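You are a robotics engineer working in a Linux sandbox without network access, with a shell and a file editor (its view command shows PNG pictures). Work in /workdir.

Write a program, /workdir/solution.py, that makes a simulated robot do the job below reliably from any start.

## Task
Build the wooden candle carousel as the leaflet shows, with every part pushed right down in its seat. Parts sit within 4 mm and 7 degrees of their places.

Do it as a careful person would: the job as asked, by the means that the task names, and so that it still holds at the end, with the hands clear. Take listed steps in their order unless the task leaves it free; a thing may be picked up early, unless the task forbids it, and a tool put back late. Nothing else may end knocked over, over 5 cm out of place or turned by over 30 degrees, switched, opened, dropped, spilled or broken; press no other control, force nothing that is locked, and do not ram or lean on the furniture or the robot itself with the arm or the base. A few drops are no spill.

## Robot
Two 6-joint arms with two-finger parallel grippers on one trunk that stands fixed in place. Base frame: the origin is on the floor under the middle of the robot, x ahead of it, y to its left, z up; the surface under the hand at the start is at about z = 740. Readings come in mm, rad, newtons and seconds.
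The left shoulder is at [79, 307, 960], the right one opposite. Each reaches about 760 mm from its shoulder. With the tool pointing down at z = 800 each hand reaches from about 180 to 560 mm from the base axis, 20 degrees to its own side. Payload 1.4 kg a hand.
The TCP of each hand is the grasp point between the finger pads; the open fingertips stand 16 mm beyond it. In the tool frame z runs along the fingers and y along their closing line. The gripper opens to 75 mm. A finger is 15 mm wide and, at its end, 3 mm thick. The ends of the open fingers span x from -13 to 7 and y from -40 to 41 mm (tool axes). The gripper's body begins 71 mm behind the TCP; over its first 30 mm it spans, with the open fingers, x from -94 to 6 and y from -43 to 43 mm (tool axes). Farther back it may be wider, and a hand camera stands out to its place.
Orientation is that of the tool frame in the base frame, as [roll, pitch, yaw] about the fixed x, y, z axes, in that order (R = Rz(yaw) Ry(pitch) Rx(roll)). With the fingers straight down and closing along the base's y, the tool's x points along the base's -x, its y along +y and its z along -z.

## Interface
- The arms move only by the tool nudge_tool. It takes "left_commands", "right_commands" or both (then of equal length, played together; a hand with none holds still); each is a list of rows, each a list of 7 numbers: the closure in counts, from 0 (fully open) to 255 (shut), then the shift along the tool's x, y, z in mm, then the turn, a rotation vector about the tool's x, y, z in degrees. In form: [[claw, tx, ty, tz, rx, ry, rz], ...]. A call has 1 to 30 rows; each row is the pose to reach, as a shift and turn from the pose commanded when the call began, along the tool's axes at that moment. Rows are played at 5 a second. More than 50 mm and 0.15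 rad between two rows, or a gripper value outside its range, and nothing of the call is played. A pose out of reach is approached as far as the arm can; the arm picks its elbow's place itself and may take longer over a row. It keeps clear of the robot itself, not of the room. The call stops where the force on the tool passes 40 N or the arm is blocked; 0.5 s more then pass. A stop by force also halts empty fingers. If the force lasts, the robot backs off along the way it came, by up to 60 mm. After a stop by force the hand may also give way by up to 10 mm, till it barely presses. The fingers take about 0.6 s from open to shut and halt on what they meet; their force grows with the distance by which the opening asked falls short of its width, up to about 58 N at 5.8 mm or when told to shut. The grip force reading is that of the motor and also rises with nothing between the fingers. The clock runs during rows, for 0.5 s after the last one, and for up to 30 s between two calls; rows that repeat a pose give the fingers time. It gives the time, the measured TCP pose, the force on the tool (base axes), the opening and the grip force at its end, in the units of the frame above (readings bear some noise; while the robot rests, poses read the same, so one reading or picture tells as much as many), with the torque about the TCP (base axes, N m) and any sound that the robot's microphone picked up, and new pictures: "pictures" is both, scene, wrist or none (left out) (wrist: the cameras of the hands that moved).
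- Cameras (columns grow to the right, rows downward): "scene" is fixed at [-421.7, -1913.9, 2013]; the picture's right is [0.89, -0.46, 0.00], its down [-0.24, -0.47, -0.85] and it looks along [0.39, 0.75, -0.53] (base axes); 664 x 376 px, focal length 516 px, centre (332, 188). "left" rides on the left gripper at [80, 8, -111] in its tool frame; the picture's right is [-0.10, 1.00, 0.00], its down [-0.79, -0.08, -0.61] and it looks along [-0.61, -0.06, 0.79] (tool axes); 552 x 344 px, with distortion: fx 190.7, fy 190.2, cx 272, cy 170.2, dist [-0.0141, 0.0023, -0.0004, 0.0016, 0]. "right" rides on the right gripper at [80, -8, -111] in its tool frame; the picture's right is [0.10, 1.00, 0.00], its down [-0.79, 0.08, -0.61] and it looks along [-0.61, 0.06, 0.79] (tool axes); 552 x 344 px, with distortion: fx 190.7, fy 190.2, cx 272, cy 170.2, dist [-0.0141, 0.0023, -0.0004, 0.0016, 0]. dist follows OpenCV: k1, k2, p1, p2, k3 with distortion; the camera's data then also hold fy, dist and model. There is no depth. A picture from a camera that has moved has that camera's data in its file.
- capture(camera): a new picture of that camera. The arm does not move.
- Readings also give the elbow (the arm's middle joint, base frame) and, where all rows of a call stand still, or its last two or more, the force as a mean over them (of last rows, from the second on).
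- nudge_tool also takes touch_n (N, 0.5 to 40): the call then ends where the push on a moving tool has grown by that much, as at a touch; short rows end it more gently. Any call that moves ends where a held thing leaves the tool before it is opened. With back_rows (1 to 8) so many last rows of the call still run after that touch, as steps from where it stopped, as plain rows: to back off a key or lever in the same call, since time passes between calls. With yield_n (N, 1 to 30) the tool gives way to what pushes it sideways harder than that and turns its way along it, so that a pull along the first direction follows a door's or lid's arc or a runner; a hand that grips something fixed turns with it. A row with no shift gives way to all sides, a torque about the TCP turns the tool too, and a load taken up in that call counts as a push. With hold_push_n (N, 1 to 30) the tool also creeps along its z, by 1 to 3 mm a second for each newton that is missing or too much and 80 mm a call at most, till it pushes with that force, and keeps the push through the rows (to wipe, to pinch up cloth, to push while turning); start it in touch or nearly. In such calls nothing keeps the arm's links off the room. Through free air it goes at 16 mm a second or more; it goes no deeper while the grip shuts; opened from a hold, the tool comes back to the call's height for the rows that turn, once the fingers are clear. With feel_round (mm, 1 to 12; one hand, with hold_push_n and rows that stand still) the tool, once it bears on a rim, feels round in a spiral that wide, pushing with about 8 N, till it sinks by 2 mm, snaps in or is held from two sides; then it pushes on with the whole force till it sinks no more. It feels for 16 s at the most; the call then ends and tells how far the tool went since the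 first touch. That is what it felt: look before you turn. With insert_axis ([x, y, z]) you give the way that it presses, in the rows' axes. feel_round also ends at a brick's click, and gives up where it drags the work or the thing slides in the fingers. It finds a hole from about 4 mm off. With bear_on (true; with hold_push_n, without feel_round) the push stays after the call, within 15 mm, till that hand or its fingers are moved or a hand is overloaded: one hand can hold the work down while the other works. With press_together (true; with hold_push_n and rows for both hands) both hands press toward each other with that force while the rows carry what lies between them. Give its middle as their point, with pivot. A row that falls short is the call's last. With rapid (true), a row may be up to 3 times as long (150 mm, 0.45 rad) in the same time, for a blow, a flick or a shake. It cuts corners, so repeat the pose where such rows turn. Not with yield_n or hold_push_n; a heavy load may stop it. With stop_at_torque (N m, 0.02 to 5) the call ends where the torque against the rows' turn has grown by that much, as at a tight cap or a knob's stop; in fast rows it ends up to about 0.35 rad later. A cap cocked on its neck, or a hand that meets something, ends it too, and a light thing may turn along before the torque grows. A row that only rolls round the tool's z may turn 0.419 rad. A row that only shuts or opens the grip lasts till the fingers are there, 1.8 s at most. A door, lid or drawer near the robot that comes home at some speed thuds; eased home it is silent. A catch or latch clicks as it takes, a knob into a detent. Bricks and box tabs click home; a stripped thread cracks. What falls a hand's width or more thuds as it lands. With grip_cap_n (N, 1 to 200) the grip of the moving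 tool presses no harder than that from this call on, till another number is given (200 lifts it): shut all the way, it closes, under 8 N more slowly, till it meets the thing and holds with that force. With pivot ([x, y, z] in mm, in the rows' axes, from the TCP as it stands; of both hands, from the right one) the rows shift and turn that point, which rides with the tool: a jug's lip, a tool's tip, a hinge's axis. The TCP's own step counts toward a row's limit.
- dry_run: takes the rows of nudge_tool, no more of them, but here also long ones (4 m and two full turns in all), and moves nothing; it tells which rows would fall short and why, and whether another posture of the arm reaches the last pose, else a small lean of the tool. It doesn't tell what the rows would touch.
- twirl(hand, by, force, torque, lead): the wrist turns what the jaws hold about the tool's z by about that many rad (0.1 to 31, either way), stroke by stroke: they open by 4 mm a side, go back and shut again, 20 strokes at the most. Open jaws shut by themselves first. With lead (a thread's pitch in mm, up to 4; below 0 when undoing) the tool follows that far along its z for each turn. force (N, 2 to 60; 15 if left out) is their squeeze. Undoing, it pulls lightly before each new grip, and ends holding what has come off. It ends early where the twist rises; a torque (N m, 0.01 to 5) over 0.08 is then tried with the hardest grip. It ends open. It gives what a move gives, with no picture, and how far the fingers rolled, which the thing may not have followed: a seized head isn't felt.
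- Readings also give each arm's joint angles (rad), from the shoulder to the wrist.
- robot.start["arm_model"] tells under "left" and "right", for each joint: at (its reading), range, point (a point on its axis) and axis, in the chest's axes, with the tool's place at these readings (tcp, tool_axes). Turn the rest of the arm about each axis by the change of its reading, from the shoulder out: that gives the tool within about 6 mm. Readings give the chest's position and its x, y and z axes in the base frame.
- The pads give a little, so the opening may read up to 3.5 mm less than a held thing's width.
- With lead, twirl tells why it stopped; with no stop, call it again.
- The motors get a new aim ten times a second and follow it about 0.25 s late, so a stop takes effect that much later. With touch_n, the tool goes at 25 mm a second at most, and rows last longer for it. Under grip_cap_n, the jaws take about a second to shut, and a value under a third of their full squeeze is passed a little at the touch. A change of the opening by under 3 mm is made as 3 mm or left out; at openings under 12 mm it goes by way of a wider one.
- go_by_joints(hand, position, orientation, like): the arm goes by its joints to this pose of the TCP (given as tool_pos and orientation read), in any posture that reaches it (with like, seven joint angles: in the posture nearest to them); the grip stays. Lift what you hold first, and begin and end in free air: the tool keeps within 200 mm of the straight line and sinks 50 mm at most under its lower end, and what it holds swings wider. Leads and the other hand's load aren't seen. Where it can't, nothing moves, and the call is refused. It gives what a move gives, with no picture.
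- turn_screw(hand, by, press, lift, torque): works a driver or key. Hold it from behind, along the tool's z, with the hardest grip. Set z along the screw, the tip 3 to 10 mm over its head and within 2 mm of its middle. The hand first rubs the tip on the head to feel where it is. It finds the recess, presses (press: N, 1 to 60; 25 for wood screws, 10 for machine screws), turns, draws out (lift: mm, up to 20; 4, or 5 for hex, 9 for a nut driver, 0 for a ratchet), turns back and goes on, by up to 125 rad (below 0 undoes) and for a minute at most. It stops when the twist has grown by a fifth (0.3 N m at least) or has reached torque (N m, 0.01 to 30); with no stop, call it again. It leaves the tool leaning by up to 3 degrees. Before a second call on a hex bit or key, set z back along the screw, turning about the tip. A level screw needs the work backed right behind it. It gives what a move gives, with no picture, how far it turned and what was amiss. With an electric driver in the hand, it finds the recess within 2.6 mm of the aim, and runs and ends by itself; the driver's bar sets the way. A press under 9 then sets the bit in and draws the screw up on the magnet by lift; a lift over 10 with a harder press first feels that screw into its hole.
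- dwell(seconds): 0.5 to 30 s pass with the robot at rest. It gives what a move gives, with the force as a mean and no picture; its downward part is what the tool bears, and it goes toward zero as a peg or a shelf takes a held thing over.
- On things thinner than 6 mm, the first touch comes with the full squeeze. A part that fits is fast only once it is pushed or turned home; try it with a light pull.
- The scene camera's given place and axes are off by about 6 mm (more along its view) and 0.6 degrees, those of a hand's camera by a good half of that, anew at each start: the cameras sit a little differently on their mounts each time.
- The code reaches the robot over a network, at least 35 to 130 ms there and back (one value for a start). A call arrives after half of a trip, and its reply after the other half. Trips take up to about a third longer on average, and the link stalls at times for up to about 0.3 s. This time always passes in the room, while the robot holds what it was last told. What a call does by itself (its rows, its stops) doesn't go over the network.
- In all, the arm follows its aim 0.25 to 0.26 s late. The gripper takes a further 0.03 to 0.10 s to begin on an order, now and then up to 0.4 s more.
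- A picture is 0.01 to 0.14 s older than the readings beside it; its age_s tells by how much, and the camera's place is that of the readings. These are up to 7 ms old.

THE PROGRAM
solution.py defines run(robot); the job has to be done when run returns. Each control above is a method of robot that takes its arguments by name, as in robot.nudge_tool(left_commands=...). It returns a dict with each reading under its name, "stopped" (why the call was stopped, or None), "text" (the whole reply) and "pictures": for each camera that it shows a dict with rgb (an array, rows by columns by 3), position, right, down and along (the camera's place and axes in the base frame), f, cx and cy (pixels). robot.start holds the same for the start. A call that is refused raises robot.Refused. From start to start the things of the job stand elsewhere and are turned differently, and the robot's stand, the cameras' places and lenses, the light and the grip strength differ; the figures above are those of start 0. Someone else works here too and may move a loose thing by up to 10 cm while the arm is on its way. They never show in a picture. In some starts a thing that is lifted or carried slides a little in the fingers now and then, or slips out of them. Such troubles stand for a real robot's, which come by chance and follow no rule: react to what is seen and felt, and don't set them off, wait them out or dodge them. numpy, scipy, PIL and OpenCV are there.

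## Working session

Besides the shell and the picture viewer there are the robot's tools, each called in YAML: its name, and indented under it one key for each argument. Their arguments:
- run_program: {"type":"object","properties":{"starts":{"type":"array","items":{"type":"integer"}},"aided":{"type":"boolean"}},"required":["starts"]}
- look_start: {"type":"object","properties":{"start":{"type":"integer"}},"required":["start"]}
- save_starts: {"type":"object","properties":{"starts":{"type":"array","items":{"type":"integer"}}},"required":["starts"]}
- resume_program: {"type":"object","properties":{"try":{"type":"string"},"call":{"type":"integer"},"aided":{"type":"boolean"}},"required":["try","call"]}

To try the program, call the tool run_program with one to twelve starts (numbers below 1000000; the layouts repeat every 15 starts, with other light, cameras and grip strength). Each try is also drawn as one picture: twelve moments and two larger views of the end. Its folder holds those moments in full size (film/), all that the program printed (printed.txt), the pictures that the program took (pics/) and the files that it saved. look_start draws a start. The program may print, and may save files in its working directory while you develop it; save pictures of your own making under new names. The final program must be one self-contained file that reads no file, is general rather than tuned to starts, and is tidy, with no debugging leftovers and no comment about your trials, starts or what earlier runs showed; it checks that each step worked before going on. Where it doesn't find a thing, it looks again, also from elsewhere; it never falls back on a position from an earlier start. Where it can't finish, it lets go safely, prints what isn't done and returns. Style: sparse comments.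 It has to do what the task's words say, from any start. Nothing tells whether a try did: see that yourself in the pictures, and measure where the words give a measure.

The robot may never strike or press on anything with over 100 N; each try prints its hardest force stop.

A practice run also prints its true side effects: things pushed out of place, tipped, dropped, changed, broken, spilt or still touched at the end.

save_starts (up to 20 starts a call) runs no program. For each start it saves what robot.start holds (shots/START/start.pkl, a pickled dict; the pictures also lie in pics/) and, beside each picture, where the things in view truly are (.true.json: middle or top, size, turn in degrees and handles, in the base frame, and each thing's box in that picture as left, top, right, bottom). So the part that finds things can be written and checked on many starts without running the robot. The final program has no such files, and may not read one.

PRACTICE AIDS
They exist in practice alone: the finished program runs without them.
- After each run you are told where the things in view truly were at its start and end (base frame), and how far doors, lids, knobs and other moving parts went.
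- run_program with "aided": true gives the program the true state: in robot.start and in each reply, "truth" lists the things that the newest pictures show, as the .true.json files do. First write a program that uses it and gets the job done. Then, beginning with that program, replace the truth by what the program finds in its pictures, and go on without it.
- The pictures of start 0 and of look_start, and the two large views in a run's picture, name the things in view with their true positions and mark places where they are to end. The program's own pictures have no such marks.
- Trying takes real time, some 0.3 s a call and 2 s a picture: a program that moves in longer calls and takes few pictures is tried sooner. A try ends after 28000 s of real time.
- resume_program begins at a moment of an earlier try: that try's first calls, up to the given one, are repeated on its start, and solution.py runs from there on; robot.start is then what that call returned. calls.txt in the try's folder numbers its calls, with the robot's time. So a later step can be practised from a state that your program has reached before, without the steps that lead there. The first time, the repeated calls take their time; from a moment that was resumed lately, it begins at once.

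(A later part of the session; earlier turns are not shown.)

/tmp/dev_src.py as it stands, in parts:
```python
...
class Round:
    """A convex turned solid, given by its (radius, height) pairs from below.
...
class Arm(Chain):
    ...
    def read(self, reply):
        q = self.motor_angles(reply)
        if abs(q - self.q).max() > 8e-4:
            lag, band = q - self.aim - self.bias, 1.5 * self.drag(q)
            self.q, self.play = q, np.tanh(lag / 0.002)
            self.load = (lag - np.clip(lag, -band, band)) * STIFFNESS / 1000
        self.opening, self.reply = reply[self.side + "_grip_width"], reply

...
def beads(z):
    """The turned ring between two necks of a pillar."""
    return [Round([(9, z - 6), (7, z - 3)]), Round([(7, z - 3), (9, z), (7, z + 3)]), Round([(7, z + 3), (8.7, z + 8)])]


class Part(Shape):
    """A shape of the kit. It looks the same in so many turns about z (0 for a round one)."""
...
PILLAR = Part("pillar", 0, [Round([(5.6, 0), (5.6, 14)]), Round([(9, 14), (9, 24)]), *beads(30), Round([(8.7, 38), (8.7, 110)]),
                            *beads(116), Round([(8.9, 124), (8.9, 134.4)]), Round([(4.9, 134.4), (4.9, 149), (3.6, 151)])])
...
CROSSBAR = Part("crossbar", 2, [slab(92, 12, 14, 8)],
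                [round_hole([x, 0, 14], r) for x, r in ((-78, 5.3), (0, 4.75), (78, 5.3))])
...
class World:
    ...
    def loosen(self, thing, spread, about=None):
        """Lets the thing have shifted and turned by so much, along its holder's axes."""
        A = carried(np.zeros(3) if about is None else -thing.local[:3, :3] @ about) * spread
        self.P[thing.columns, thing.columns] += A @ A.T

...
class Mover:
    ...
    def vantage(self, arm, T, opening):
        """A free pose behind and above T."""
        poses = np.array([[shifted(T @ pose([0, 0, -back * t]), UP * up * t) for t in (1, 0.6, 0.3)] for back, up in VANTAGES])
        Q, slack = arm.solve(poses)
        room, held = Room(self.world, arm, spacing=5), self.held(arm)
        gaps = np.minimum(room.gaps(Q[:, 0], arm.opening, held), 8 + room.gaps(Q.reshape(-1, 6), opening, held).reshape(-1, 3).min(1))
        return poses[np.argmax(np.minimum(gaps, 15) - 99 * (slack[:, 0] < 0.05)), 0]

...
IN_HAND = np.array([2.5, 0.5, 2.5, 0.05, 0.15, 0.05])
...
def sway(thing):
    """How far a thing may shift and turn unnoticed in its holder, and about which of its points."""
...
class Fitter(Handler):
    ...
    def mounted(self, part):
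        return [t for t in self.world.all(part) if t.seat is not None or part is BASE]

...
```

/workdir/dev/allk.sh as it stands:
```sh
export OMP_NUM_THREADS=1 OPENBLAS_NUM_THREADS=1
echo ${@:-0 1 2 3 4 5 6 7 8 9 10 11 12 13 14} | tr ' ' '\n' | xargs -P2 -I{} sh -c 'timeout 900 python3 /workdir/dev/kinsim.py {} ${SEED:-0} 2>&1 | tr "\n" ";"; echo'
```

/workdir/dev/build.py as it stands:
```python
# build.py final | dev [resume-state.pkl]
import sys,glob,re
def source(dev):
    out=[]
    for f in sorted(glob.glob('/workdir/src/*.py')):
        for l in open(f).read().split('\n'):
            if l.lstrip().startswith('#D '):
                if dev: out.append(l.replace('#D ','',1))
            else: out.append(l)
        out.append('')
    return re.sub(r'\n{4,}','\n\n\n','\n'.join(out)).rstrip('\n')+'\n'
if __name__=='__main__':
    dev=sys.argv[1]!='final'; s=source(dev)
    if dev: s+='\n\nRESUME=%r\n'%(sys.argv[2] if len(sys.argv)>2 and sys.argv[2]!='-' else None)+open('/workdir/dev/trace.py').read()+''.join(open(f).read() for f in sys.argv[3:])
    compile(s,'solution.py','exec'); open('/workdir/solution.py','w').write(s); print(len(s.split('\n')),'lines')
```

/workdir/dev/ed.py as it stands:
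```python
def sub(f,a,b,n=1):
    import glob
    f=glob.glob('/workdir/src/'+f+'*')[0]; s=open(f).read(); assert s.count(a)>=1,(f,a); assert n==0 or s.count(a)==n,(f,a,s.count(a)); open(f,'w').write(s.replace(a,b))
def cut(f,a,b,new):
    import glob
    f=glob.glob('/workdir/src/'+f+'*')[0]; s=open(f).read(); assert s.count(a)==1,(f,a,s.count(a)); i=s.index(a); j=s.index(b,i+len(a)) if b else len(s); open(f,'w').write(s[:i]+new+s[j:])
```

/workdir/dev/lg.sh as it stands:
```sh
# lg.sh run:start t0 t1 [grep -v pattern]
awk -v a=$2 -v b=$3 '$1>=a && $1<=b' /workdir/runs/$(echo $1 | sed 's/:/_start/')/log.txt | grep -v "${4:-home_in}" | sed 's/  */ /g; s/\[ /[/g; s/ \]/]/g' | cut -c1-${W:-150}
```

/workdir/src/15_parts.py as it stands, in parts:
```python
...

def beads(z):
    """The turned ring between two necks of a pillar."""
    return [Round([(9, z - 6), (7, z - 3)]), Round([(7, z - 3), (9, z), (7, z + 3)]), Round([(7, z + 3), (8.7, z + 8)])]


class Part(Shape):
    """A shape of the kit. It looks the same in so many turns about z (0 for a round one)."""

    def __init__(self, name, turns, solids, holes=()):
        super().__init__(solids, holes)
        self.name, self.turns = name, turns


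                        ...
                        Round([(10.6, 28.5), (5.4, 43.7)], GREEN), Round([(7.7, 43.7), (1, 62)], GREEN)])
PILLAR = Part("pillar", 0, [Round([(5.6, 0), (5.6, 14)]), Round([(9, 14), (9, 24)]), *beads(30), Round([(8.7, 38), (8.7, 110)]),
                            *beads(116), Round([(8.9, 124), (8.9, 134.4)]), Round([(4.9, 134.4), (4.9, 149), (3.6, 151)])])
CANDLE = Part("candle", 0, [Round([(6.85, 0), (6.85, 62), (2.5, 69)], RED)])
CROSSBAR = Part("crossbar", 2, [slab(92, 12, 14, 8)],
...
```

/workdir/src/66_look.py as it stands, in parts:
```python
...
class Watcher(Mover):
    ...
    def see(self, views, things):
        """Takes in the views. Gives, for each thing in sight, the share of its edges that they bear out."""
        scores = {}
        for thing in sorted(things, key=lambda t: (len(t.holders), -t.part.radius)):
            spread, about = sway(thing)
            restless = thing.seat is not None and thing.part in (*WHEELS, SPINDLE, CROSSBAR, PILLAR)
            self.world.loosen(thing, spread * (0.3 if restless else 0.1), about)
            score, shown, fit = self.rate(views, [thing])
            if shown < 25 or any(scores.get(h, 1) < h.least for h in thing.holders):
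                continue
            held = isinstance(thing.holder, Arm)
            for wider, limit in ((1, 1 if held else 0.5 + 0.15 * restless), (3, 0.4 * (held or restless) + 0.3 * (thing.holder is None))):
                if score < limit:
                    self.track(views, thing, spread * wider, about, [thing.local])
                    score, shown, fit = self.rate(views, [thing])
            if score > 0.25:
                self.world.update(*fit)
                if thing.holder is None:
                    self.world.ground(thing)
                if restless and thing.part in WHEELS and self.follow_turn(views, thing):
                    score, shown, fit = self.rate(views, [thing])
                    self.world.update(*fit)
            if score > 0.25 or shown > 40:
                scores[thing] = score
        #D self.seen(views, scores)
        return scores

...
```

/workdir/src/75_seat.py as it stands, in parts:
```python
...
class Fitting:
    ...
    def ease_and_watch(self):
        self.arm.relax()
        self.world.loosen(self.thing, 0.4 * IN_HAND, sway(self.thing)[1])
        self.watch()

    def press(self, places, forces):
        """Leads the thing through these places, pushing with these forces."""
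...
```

```bash
cd /workdir && python3 - <<'E'
exec(open('dev/ed.py').read())
cut('15_','def beads(z):','class Part(Shape)','')
cut('15_','PILLAR = Part(','CANDLE = Part(','''PILLAR = Part("pillar", 0, [Round([(5.7, 0), (5.7, 14)]), Round([(8.9, 14), (8.9, 24), (7.1, 27)]),
                            Round([(7.1, 27), (8.8, 30), (7.1, 33.5)]), Round([(7.1, 33.5), (8.9, 43), (8.9, 101), (7, 112)]),
                            Round([(7, 112), (8.6, 115.5), (7, 118.5)]), Round([(7, 118.5), (8.8, 122), (8.8, 134.4)]),
                            Round([(4.9, 134.4), (4.9, 149), (3.6, 151)])])
''')
sub('66_','spread * (0.3 if restless else 0.1), about)','spread * (0.3 if restless and thing.part is not PILLAR else 0.1), about)')
sub('75_','''        self.world.loosen(self.thing, 0.4 * IN_HAND, sway(self.thing)[1])
''','''        self.world.loosen(self.thing, 0.4 * IN_HAND, sway(self.thing)[1])
        for pillar in self.job.mounted(PILLAR) * (self.thing.part is CROSSBAR):
            self.world.loosen(pillar, 0.3 * sway(pillar)[0])
''')
E
export OMP_NUM_THREADS=1 OPENBLAS_NUM_THREADS=1; python3 dev/build.py dev - && time sh dev/allk.sh 2 9 10 11
```

```text
3094 lines
Not done: crossbar (1), hub (1), vane (6);9 t 967 cpu 63 {'trou': 9, 't0': 25.500000000000007, 'spin': 1, 'turn': 1, 'tree': 3, 'pill': 2, 'cand': 4, 'cros': 12} trouble 9 tight 0;
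Not done: turntable (1), tree (3), crossbar (1), hub (1), vane (6);2 t 4198 cpu 79 {'trou': 32, 't0': 24.700000000000003, 'spin': 1, 'turn': 4, 'pill': 2, 'cand': 4, 'cros': 4} trouble 32 tight 0;
Not done: turntable (1), tree (3), crossbar (1), hub (1), vane (6);10 t 2470 cpu 75 {'trou': 26, 't0': 0.0, 'spin': 1, 'turn': 10, 'pill': 2, 'cand': 4, 'cros': 5} trouble 26 tight 0;
Not done: crossbar (1), hub (1), vane (6);11 t 2338 cpu 72 {'trou': 13, 't0': 25.100000000000005, 'spin': 1, 'turn': 1, 'tree': 4, 'pill': 2, 'cand': 4, 'cros': 8} trouble 13 tight 5;
real	2m32.909s
user	4m47.906s
sys	0m2.303s
```

```bash
cd /workdir && W=140 sh dev/lg.sh 034:5 1330 1700 'home_in\|## ck\|homed\|  seen' | head -90
```

```text
1331.0 see#125 v241 pill 0.48
1332.8 see#126 v242 pill 0.46
1336.9 at grasp [-0.3 0.5 -0.2 -0.1 -0. -0.2]
1339.2 width 17.2 of 17.3
1340.8 see#127 v243 pill* 0.29
1340.8 in hand [0.7 0.3 0.5 -0.6 -0.3 -1.2] 17.2
1340.8 set down pillar [384. 350.8 748.9] -4.0
1343.2 see#128 v244 pill* 0.32
1351.5 see#129 v245 rack 0.61 pill 0.46
1351.5 direct none
1351.5 fetch left c15.4 w17 at [12. 3. 59.] tilt 10->10 from [379. 351. 749.] to [321. 90. 749.]
1351.5 grasp pillar left c15.4 w17 at [12. 3. 59.] tilt 10->10 from [379. 351. 749.] to [321. 90. 749.]
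1356.6 see#130 v246 pill 0.45
1358.4 see#131 v247 pill 0.41
1364.2 at grasp [0.2 -0.1 0.2 -0.5 -0. -0.2]
1366.6 width 17.3 of 17.3
1368.1 see#132 v248 pill* 0.30
1368.1 in hand [1.4 0.5 0.4 0.2 -1.4 -1.2] 17.3
1368.1 set down pillar [321.2 90.3 748.9] -3.9
1374.8 see#133 v249 rack 0.74 pill* 0.32 pill 0.44
1383.2 see#134 v250 rack 0.73 pill 0.43 cand 0.73
1383.2 direct left c6.3 w17 at [10. 3. 85.] tilt 31->60 from [320. 92. 749.] to [320. -212. 746.]
1383.2 grasp pillar left c6.3 w17 at [10. 3. 85.] tilt 31->60 from [320. 92. 749.] to [320. -212. 746.]
1391.3 see#135 v251 rack 0.71 pill 0.46
1393.1 see#136 v252 rack 0.72 pill 0.44 cand 0.69
1398.9 at grasp [0.4 0.1 -0.1 0.1 -0. 0.1]
1401.1 width 17.3 of 17.3
1402.6 see#137 v253 pill* 0.34
1402.6 in hand [1.5 0.3 0.4 -0.7 1.1 0.8] 17.3
1402.6 seat pillar [319.5 -212.2 746.1] 2.5
1413.3 see#138 v254 pill* 0.35 spin 0.80
1413.3 TROUBLE Trouble("the seat doesn't suit the grip any more")
1415.3 see#139 v255 pill* 0.36
1415.3 TROUBLE Unfit()
1417.2 see#140 v256 pill* 0.37
1417.2 set down pillar [251. 76.9 748.9] 6.6
1425.5 see#141 v257 rack 0.67 pill* 0.34 pill 0.56
1433.8 see#142 v258 rack 0.65 pill 0.45
1433.8 direct none
1433.8 fetch left c16.7 w17 at [11. 6. 63.] tilt 9->8 from [253. 72. 751.] to [369. 259. 749.]
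1433.8 grasp pillar left c16.7 w17 at [11. 6. 63.] tilt 9->8 from [253. 72. 751.] to [369. 259. 749.]
1444.0 see#143 v259 rack 0.63 pill 0.45
1445.9 see#144 v260 rack 0.53 pill 0.45
1448.8 at grasp [-0.4 -0.2 -0.1 0.4 -0.3 0.]
1451.2 width 17.2 of 17.4
1452.8 see#145 v261 pill* 0.38
1452.8 in hand [-0.9 -0.5 0.3 0.5 -1.3 -0.4] 17.2
1452.8 set down pillar [369.2 259.4 748.9] -3.8
1459.8 see#146 v262 rack 0.74 pill* 0.37 cand 0.63 cand 0.70
1468.1 see#147 v263 rack 0.70 pill 0.45
1468.1 direct right c4.2 w17 at [8. 5. 71.] tilt 45->45 from [368. 260. 749.] to [319. -212. 746.]
1468.1 grasp pillar right c4.2 w17 at [8. 5. 71.] tilt 45->45 from [368. 260. 749.] to [319. -212. 746.]
1481.6 see#148 v264 rack 0.78 pill 0.46 cand 0.74
1483.1 see#149 v265 rack 0.84 pill 0.44
1489.8 at grasp [-0.3 -0.4 0.6 -0.1 0.1 0.2]
1492.4 width 17.0 of 17.4
1494.0 see#150 v266 pill* 0.41
1494.0 in hand [-1.3 -0.4 -0.3 -0.2 -0.1 -1.] 17.0
1494.0 seat pillar [319.5 -212.2 746.] 0.3
1504.3 see#151 v267 base 0.74 pill* 0.28 spin 0.76 pill 0.59 turn 0.75 tree 0.65 tree 0.77
1506.0 lookout 5586 50 c4.1 hid 0.0 d282 el32 az-91
1515.9 see#152 v268,269 base 0.48 pill* 0.29
1526.8 see#153 v270,271 base 0.45 pill* 0.33
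1533.8 touch [-0.9 -1.4 -1.6] [0.6 0.9 -0.1] Fz 0.3 w 16.9
1535.3 slid [5.8 -2.2 -11.6] [-1.7 -1. 0.7] Fz 0.8 w 16.9
1538.7 see#154 v272,273 base 0.46 pill* 0.30
1538.7 entered? [5.7 -1.3 -12.7] [-1.3 -1. 0.7] Fz 0.2 w 16.9
1541.0 pressed [4.3 -1.4 1.3] [-0.5 -0.1 -0.4] Fz 9.8 w 16.9
1542.0 see#155 v274,275 base 0.44 pill* 0.29
1542.0 eased [4.7 -1.8 1.2] [-0.8 -0.3 -0.3] Fz 1.2 w 16.9
1546.6 see#156 v276,277 base 0.47 pill 0.24
1546.6 look for pillar [320.5 -216.4 823.3]
1560.0 see#157 v278 base 0.70 pill 0.41
1560.0 released [-1.5 -2.9 0.7] [0.3 -3.6 1.4] Fz 0.1 w 34.9
1560.0 direct left c1.4 w14 at [-1. -1. 54.] tilt 22->22 from [398. 17. 743.] to [382. -87. 760.]
1560.0 grasp candle left c1.4 w14 at [-1. -1. 54.] tilt 22->22 from [398. 17. 743.] to [382. -87. 760.]
1574.3 see#158 v279 rack 0.73 base 0.56 spin 0.72 pill 0.53 cand 0.72 cand 0.67
1576.1 see#159 v280 rack 0.70 base 0.45 spin 0.65 pill 0.44 cand 0.72
1587.1 at grasp [0.4 -0.4 0. -0. 0.2 0.]
1589.5 width 12.8 of 13.7
1591.0 see#160 v281 cand* 0.67
1591.0 in hand [-1.1 -1.6 -1. -0.6 0.1 0.1] 12.8
1591.0 seat candle [381.7 -87.4 759.7] 0.2
1593.2 see#161 v282 rack 0.86 base 0.68 cand* 0.73 spin 0.77 pill 0.58 pill 0.42 turn 0.61 cand 0.67 tree 0.70 tree 0.71 tree 0.74
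1595.2 lookout 6755 50 c5.6 hid 0.1 d337 el48 az76
1599.3 see#162 v283,284 base 0.62 cand* 0.65
1610.4 see#163 v285,286 base 0.66 cand* 0.64
1619.5 see#164 v287,288 base 0.65 cand* 0.66
1629.6 touch [-0.5 -0.8 -1.1] [1.4 1.4 -0.9] Fz 1.1 w 12.7
1631.1 slid [0.4 -0.8 -2.5] [0.1 -0.2 -0.1] Fz 2.2 w 12.7
```

```bash
cd /workdir && for n in 9 2; do echo == $n; grep -v "at grasp\|width\|in hand\|## ck" /tmp/k$n/log.txt | cut -c1-170 | grep -B3 TROUBLE | head -24; done; cat dev/kinsim.py
```

```text
== 9
 924.3     home_in 1 [0.  0.  0.  0.2 0.  0. ] 6.02
 940.3 direct right c4.3 w24 at [36.  0. 20.] tilt 15->15 from [ 549. -457.  739.] to [441.  13. 879.]
 940.3 grasp crossbar right c4.3 w24 at [36.  0. 20.] tilt 15->15 from [ 549. -457.  739.] to [441.  13. 879.]
 940.3 TROUBLE Trouble('out of reach')
 940.3 direct right c4.3 w24 at [36.  0. 20.] tilt 15->15 from [ 549. -457.  739.] to [441.  13. 879.]
 940.3 grasp crossbar right c4.3 w24 at [36.  0. 20.] tilt 15->15 from [ 549. -457.  739.] to [441.  13. 879.]
 940.3 TROUBLE Trouble('out of reach')
 940.3 direct right c4.3 w24 at [36.  0. 20.] tilt 15->15 from [ 549. -457.  739.] to [441.  13. 879.]
 940.3 grasp crossbar right c4.3 w24 at [36.  0. 20.] tilt 15->15 from [ 549. -457.  739.] to [441.  13. 879.]
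 940.3 TROUBLE Trouble('out of reach')
 940.3 direct right c4.3 w24 at [36.  0. 20.] tilt 15->15 from [ 549. -457.  739.] to [441.  13. 879.]
 940.3 grasp crossbar right c4.3 w24 at [36.  0. 20.] tilt 15->15 from [ 549. -457.  739.] to [441.  13. 879.]
 940.3 TROUBLE Trouble('out of reach')
 940.3 direct right c4.3 w24 at [36.  0. 20.] tilt 15->15 from [ 549. -457.  739.] to [441.  13. 879.]
 940.3 grasp crossbar right c4.3 w24 at [36.  0. 20.] tilt 15->15 from [ 549. -457.  739.] to [441.  13. 879.]
 940.3 TROUBLE Trouble('out of reach')
 940.3 direct right c4.3 w24 at [36.  0. 20.] tilt 15->15 from [ 549. -457.  739.] to [441.  13. 879.]
 940.3 grasp crossbar right c4.3 w24 at [36.  0. 20.] tilt 15->15 from [ 549. -457.  739.] to [441.  13. 879.]
 940.3 TROUBLE Trouble('out of reach')
 940.3 direct right c4.3 w24 at [36.  0. 20.] tilt 15->15 from [ 549. -457.  739.] to [441.  13. 879.]
 940.3 grasp crossbar right c4.3 w24 at [36.  0. 20.] tilt 15->15 from [ 549. -457.  739.] to [441.  13. 879.]
 940.3 TROUBLE Trouble('out of reach')
 940.3 direct right c4.3 w24 at [36.  0. 20.] tilt 15->15 from [ 549. -457.  739.] to [441.  13. 879.]
 940.3 grasp crossbar right c4.3 w24 at [36.  0. 20.] tilt 15->15 from [ 549. -457.  739.] to [441.  13. 879.]
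== 2
 227.5     home_in 0 [ 0.   0.   0.  -0.2 -0.   0. ] 5.24
 236.0     home_in 0 [ 0.   0.   0.  -0.2 -0.   0. ] 5.24
 238.0     home_in 0 [ 0.   0.   0.  -0.2 -0.   0. ] 5.24
 245.4 TROUBLE Trouble("the hole wasn't found")
--
 328.4     home_in 0 [ 0.   0.   0.  -0.2 -0.   0. ] 5.24
 336.9     home_in 0 [ 0.   0.   0.  -0.2 -0.   0. ] 5.24
 338.9     home_in 0 [ 0.   0.   0.  -0.2 -0.   0. ] 5.24
 346.3 TROUBLE Trouble("the hole wasn't found")
--
 427.0     home_in 0 [ 0.   0.   0.  -0.2 -0.   0. ] 5.24
 435.5     home_in 0 [ 0.   0.   0.  -0.2 -0.   0. ] 5.24
 437.5     home_in 0 [ 0.   0.   0.  -0.2 -0.   0. ] 5.24
 444.9 TROUBLE Trouble("the hole wasn't found")
--
 525.4     home_in 0 [ 0.   0.   0.  -0.2 -0.   0. ] 5.24
 533.9     home_in 0 [ 0.   0.   0.  -0.2 -0.   0. ] 5.24
 535.9     home_in 0 [ 0.   0.   0.  -0.2 -0.   0. ] 5.24
 543.3 TROUBLE Trouble("the hole wasn't found")
--
 667.3     home_in 0 [ 0.   0.   0.  -0.3  0.   0. ] 5.13
 675.8     home_in 0 [ 0.   0.   0.  -0.3  0.   0. ] 5.14
 677.8     home_in 0 [ 0.   0.   0.  -0.3  0.   0. ] 5.14
 685.2 TROUBLE Trouble("the hole wasn't found")
# kinematic stand-in without pictures: kinsim.py layout [seed] [checkpoint]
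import sys,os,pickle; sys.path.insert(0,'/workdir/dev'); from build import source
N=int(sys.argv[1]); len(sys.argv)>3 or os.system(f'rm -rf /tmp/k{N}'); os.makedirs(f'/tmp/k{N}',exist_ok=True); os.chdir(f'/tmp/k{N}')
exec(compile(source(True),'/tmp/dev_src.py','exec')); open('/tmp/dev_src.py','w').write(source(True)); RESUME=None
exec(compile(open('/workdir/dev/trace.py').read(),'/workdir/dev/trace.py','exec'))
RANDOM=np.random.default_rng(int(sys.argv[2]) if len(sys.argv)>2 else 0)
class Fake:
    class Refused(Exception): pass
    start=pickle.load(open(f'/workdir/shots/{N}/start.pkl','rb'))
def tick(a,n): a.reply=dict(time=now()+n)
def follow(s,Q,push=None,claws=None,**k):
    Q=np.array(Q); tick(s,.2*len(Q)+.7)
    if not s.allows(Q): note('!! not allowed',s.ik(s.fk(Q))[1].min(),CHEST.distance(apply(s.fk(Q),BODY_TIPS)).min())
    R=Room(JOB.world,s,[t for t in JOB.world.things if t is FOCUS[0]]); T=s.hand(Q); g=[R.fingers(T,s.opening).min(),R.body(T).min(),R.links(Q).min()]
    if min(g[0]+2,g[1],g[2])<2: note('!! tight',np.array(g),[f.name for f in traceback.extract_stack()][-4:-1])
    s.q=s.aim=Q[-1]; return np.zeros(6)
def send(s,aims,claws=None,**k): s.q=s.aim=np.array(aims[-1]); tick(s,.2*len(aims)+.7)
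def grip(s,opening,force=None,rows=1): s.opening=FOCUS[1] if opening==0 else min(opening,75); tick(s,.2*rows+.7)
FOCUS=[None,0]; _grasp=Handler.grasp
def grasp(s,plan,thing,*a,**k): FOCUS[:]=thing,plan.width; return _grasp(s,plan,thing,*a,**k)
_drag=Handler.drag
def drag(s,thing,*a): FOCUS[:]=thing,0; return _drag(s,thing,*a)
Handler.drag=drag; Handler.grasp=grasp; DRAG=DRAG*1e-6
Arm.follow,Arm.send,Arm.grip=follow,send,grip; Arm.sync=lambda s:None; Arm.view=lambda s:tick(s,1); Arm.feel_down=lambda s,p,h:s.lower(p,h[0]+1,2) or True
Watcher.look_for=None; Watcher.see=lambda s,v,things:{t:.7 for t in things}; Watcher.track=lambda *a:None; Fitting.where=lambda *a:None
PARTS={p.name:p for p in KIT}
def start(s):
    if len(sys.argv)>3: return restore(s,pickle.load(open(sys.argv[3],'rb')))
    s.world=w=World(s.arms,np.diag(np.tile(ERROR_SPREAD*.01,2)**2))
    for a in s.arms: a.q=a.aim=parked(a)
    for n,T in pickle.load(open(f'/workdir/v/found{N}.pkl','rb')): s.lay(w.add(PARTS[n],T),T)
    w.clutter=pickle.load(open(f'/workdir/v/clutter{N}.pkl','rb')); y=[t.middle[1] for t in w.things]+[-300,300]; w.span=max(min(y),-620),min(max(y),620)
Job.start=start
_advance=Job.advance
def advance(s,step):
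    t=time.process_time()
    try: return _advance(s,step)
    finally: COUNT[step.part.name]+=1
Job.advance=advance
run(Fake()); L=open('log.txt').read()
print(N,'t',round(now()),'cpu',round(time.process_time()),{k[:4]:v for k,v in COUNT.items() if k!='ck'},'trouble',L.count('TROUBLE'),'tight',L.count('!!'))
```

```bash
cd /workdir && cat dev/mm.py; export OMP_NUM_THREADS=1; python3 dev/mm.py 2 034:5:270 034:5:271 034:5:274 034:5:275 034:5:276 034:5:278 && echo ok
```

```text
import sys,cv2,numpy as np,glob
# m.py run:n:x:y:half ... (tag h for lookout)
ims=[]
for a in sys.argv[2:]:
    r,s,n,*b=a.split(':'); t='h' if n[0]=='h' else 's'; n=int(n.strip('h'))
    im=cv2.imread(f'/workdir/runs/{r}_start{s}/{t}{n:04d}.jpg')
    if b: x,y,h=map(int,b); im=im[max(y-h,0):y+h,max(x-h,0):x+h]
    else: im=im[:,208:896]
    im=cv2.resize(im,(450,450),interpolation=cv2.INTER_AREA if im.shape[0]>450 else cv2.INTER_CUBIC); cv2.putText(im,a,(3,16),0,.5,(0,255,255),1); ims.append(im)
c=int(sys.argv[1]); ims+=[ims[0]*0]*(-len(ims)%c)
cv2.imwrite('/workdir/v/a.png',np.vstack([np.hstack(ims[i:i+c]) for i in range(0,len(ims),c)]))[ WARN:0@0.010] global loadsave.cpp:275 findDecoder imread_('/workdir/runs/034_start5/s0270.jpg'): can't open/read file: check file path/integrity
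Traceback (most recent call last):
  File "/workdir/dev/mm.py", line 8, in <module>
    else: im=im[:,208:896]
             ~~^^^^^^^^^^^
TypeError: 'NoneType' object is not subscriptable
```

```bash
cd /workdir && python3 - <<'E'
exec(open('dev/ed.py').read())
sub('64_','- 99 * (slack[:, 0] < 0.05)), 0]','- 99 * (slack[:, :1] < [0.01, 0.05]).sum(1)), 0]')
E
sed -i 's/DRAG=DRAG\*1e-6/DRAG=DRAG*1e-6; DRAG_BY_LOAD=DRAG_BY_LOAD*0/' dev/kinsim.py; export OMP_NUM_THREADS=1; python3 dev/mm.py 3 034:5:151 034:5:153 034:5:h153 034:5:h155 034:5:156 034:5:157 && echo ok
```

```text
ok
```

View /workdir/v/a.png

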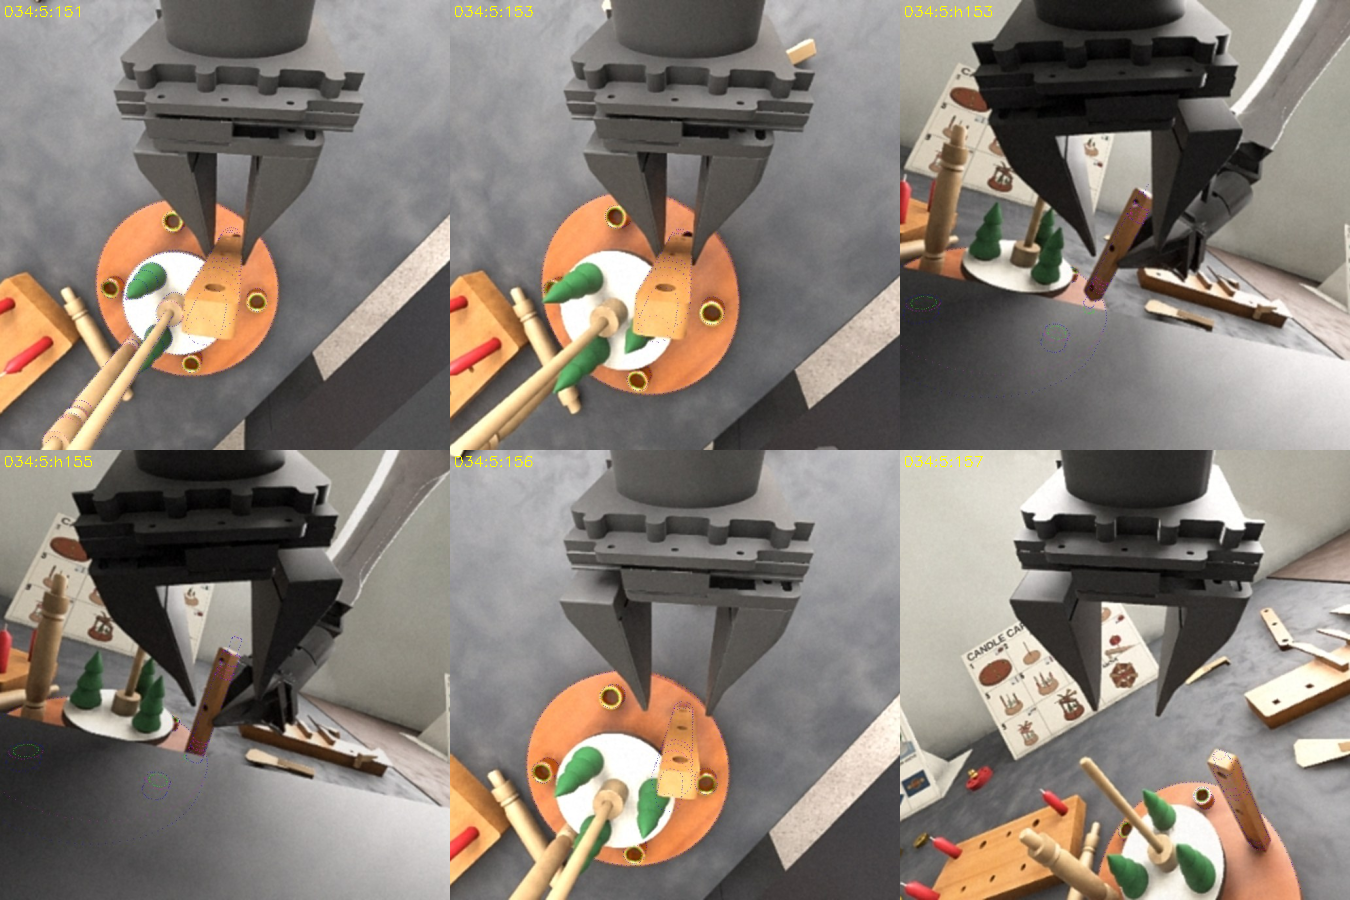

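```bash
cd /workdir && export OMP_NUM_THREADS=1 OPENBLAS_NUM_THREADS=1; time sh dev/allk.sh 2 9 10 11
```

```text
The carousel is built.;9 t 1409 cpu 96 {'trou': 0, 't0': 25.500000000000007, 'spin': 1, 'turn': 1, 'tree': 3, 'pill': 2, 'cand': 4, 'cros': 4, 'hub': 1, 'vane': 12} trouble 0 tight 1;
Not done: vane (2);2 t 1859 cpu 237 {'trou': 0, 't0': 24.700000000000003, 'spin': 1, 'turn': 1, 'tree': 4, 'pill': 2, 'cand': 4, 'cros': 1, 'hub': 2, 'vane': 27} trouble 0 tight 0;
The carousel is built.;11 t 1326 cpu 72 {'trou': 0, 't0': 25.100000000000005, 'spin': 1, 'turn': 1, 'tree': 4, 'pill': 2, 'cand': 4, 'cros': 5, 'hub': 1, 'vane': 6} trouble 0 tight 1;
Not done: vane (2);10 t 1707 cpu 283 {'trou': 0, 't0': 0.0, 'spin': 1, 'turn': 1, 'tree': 3, 'pill': 2, 'cand': 4, 'cros': 2, 'hub': 2, 'vane': 27} trouble 0 tight 0;
real	6m23.892s
user	11m23.737s
sys	0m4.946s
```

```bash
cd /workdir && grep -n "found\|look for\|forgotten\|stock\|pillar" runs/034_start5/log.txt | sed 's/  */ /g' | cut -c1-130 | head -40; for n in 2 10; do echo == $n; grep -v "at grasp\|width\|in hand\|## ck\|home_in\|lookout" /tmp/k$n/log.txt | cut -c1-150 | tail -60 | grep -v "direct none\|spun none" | head -24; done
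```

```text
175: 496.1 grasp pillar left c0.8 w17 at [-1. -1. 62.] tilt 53->52 from [464. 63. 750.] to [324. -57. 746.]
184: 540.2 seat pillar [324.1 -56.9 746.1] 0.1
272: 780.0 TROUBLE Trouble("the hole wasn't found")
275: 783.1 seat pillar [324.7 -56.7 745.5] 0.5
359:1012.8 TROUBLE Trouble("the hole wasn't found")
365:1017.8 set down pillar [289.2 45.4 750.3] 13.7
368:1032.4 look for pillar [318.9 24. 755.4]
369:1032.4 found 0 0.38 [342.4 -16.4 750.7]
371:1041.2 found 1 0.36 [336.3 -76.1 816.3]
374:1067.0 forgotten
379:1073.7 grasp pillar left c0.8 w17 at [-0. -2. 62.] tilt 52->53 from [475. 167. 750.] to [325. -57. 746.]
388:1101.6 seat pillar [324.7 -56.8 745.7] 0.0
414:1216.4 grasp pillar left c15.2 w17 at [13. 0. 59.] tilt 7->8 from [524. 359. 749.] to [354. 450. 749.]
423:1253.1 set down pillar [353.8 449.7 748.9] -4.0
429:1267.2 grasp pillar left c15.0 w17 at [12. 3. 91.] tilt 16->10 from [363. 451. 749.] to [378. 442. 749.]
438:1289.8 set down pillar [377.9 442. 748.9] -4.0
444:1300.2 grasp pillar left c15.5 w17 at [12. 3. 59.] tilt 10->8 from [375. 439. 749.] to [363. 359. 749.]
453:1315.0 set down pillar [363. 358.9 748.9] -4.0
459:1325.6 grasp pillar left c16.2 w17 at [13. 3. 61.] tilt 3->6 from [359. 359. 749.] to [384. 351. 749.]
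468:1340.8 set down pillar [384. 350.8 748.9] -4.0
474:1351.5 grasp pillar left c15.4 w17 at [12. 3. 59.] tilt 10->10 from [379. 351. 749.] to [321. 90. 749.]
483:1368.1 set down pillar [321.2 90.3 748.9] -3.9
488:1383.2 grasp pillar left c6.3 w17 at [10. 3. 85.] tilt 31->60 from [320. 92. 749.] to [ 320. -212. 746.]
497:1402.6 seat pillar [ 319.5 -212.2 746.1] 2.5
505:1417.2 set down pillar [251. 76.9 748.9] 6.6
511:1433.8 grasp pillar left c16.7 w17 at [11. 6. 63.] tilt 9->8 from [253. 72. 751.] to [369. 259. 749.]
520:1452.8 set down pillar [369.2 259.4 748.9] -3.8
525:1468.1 grasp pillar right c4.2 w17 at [ 8. 5. 71.] tilt 45->45 from [368. 260. 749.] to [ 319. -212. 746.]
534:1494.0 seat pillar [ 319.5 -212.2 746. ] 0.3
552:1546.6 look for pillar [ 320.5 -216.4 823.3]
== 2
1433.2 fetch right c24.7 w11 at [24.  2. -5.] tilt 23->23 from [ 358. -314.  754.] to [ 364. -208.  756.]
1433.2 grasp vane right c24.7 w11 at [24.  2. -5.] tilt 23->23 from [ 358. -314.  754.] to [ 364. -208.  756.]
1447.7 set down vane [ 371.  -237.3  760.3] 9.9
1460.2 fetch left c25.6 w14 at [ 9.  2. -5.] tilt 4->4 from [290. -45. 754.] to [366.  71. 756.]
1460.2 grasp vane left c25.6 w14 at [ 9.  2. -5.] tilt 4->4 from [290. -45. 754.] to [366.  71. 756.]
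1481.6 set down vane [366.1  71.2 755.5] -3.9
1494.3 fetch right c25.3 w11 at [22.  3. -5.] tilt 15->15 from [364.  73. 754.] to [ 378. -298.  756.]
1494.3 grasp vane right c25.3 w11 at [22.  3. -5.] tilt 15->15 from [364.  73. 754.] to [ 378. -298.  756.]
1515.8 set down vane [ 362.6 -339.7  760.2] 10.1
1532.1 fetch right c25.7 w13 at [21.  9.  6.] tilt 1->1 from [ 360. -339.  745.] to [301.   7. 747.]
1532.1 grasp vane right c25.7 w13 at [21.  9.  6.] tilt 1->1 from [ 360. -339.  745.] to [301.   7. 747.]
1546.0 set down vane [301.1   7.  747.2] -3.6
1560.9 fetch right c28.5 w16 at [24. 11.  5.] tilt 14->14 from [ 369. -238.  745.] to [ 295. -449.  755.]
1560.9 grasp vane right c28.5 w16 at [24. 11.  5.] tilt 14->14 from [ 369. -238.  745.] to [ 295. -449.  755.]
1577.0 set down vane [ 369.5 -453.   769.6] 10.4
1590.1 fetch right c24.1 w13 at [24. 11.  7.] tilt 6->6 from [299.   5. 745.] to [257.  10. 747.]
1590.1 grasp vane right c24.1 w13 at [24. 11.  7.] tilt 6->6 from [299.   5. 745.] to [257.  10. 747.]
1609.4 set down vane [257.   10.  747.2] -3.9
1625.5 fetch left c24.9 w13 at [24. 11.  7.] tilt 6->6 from [255.   8. 745.] to [284. -77. 747.]
1625.5 grasp vane left c24.9 w13 at [24. 11.  7.] tilt 6->6 from [255.   8. 745.] to [284. -77. 747.]
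1647.8 set down vane [284.  -77.5 747.2] -3.7
1662.7 fetch right c24.9 w11 at [24.  2. -5.] tilt 23->23 from [ 368. -457.  754.] to [ 369. -225.  756.]
1662.7 grasp vane right c24.9 w11 at [24.  2. -5.] tilt 23->23 from [ 368. -457.  754.] to [ 369. -225.  756.]
1683.3 set down vane [ 376.9 -251.9  760.3] 9.9
== 10
1376.7 spun right c0.9 w9 at [ 5.  0. 14.] tilt 47->52 from [301. 123. 754.] to [553.  59. 925.]
1376.7 fetch right c1.4 w9 at [11.  0. 14.] tilt 29->29 from [301. 123. 754.] to [310. 130. 754.]
1376.7 grasp vane right c1.4 w9 at [11.  0. 14.] tilt 29->29 from [301. 123. 754.] to [310. 130. 754.]
1389.7 set down vane [309.5 129.8 754.5] -3.8
1401.8 spun right c0.9 w9 at [ 5.  0. 14.] tilt 47->52 from [309. 128. 754.] to [553.  59. 925.]
1401.8 fetch right c1.5 w9 at [10.  0. 14.] tilt 30->30 from [309. 128. 754.] to [340. 171. 754.]
1401.8 grasp vane right c1.5 w9 at [10.  0. 14.] tilt 30->30 from [309. 128. 754.] to [340. 171. 754.]
1414.8 set down vane [340.1 170.5 754.5] -3.8
1426.9 spun right c0.9 w9 at [ 5.  0. 14.] tilt 47->52 from [339. 169. 754.] to [553.  59. 925.]
1426.9 fetch right c1.6 w9 at [10.  0. 15.] tilt 42->42 from [339. 169. 754.] to [336. 194. 754.]
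1426.9 grasp vane right c1.6 w9 at [10.  0. 15.] tilt 42->42 from [339. 169. 754.] to [336. 194. 754.]
1439.7 set down vane [335.8 194.2 754.5] -3.9
1451.8 spun right c0.9 w9 at [ 5.  0. 14.] tilt 47->52 from [335. 192. 754.] to [553.  59. 925.]
1451.8 fetch right c1.5 w9 at [ 5.  0. 13.] tilt 53->53 from [335. 192. 754.] to [337. 235. 754.]
1451.8 grasp vane right c1.5 w9 at [ 5.  0. 13.] tilt 53->53 from [335. 192. 754.] to [337. 235. 754.]
1464.6 set down vane [337.2 234.9 754.5] -3.9
1476.5 spun right c0.9 w9 at [ 5.  0. 14.] tilt 47->52 from [337. 233. 754.] to [553.  59. 925.]
1476.5 fetch right c1.8 w9 at [ 9.  0. 13.] tilt 53->53 from [337. 233. 754.] to [322. 134. 754.]
1476.5 grasp vane right c1.8 w9 at [ 9.  0. 13.] tilt 53->53 from [337. 233. 754.] to [322. 134. 754.]
1489.1 set down vane [322.3 134.3 754.5] -3.9
1501.6 spun right c0.9 w9 at [ 5.  0. 14.] tilt 47->52 from [321. 132. 754.] to [553.  59. 925.]
1501.6 fetch right c1.5 w9 at [ 9.  0. 14.] tilt 47->47 from [321. 132. 754.] to [341. 165. 754.]
1501.6 grasp vane right c1.5 w9 at [ 9.  0. 14.] tilt 47->47 from [321. 132. 754.] to [341. 165. 754.]
1514.4 set down vane [341.2 165.3 754.5] -3.9
```

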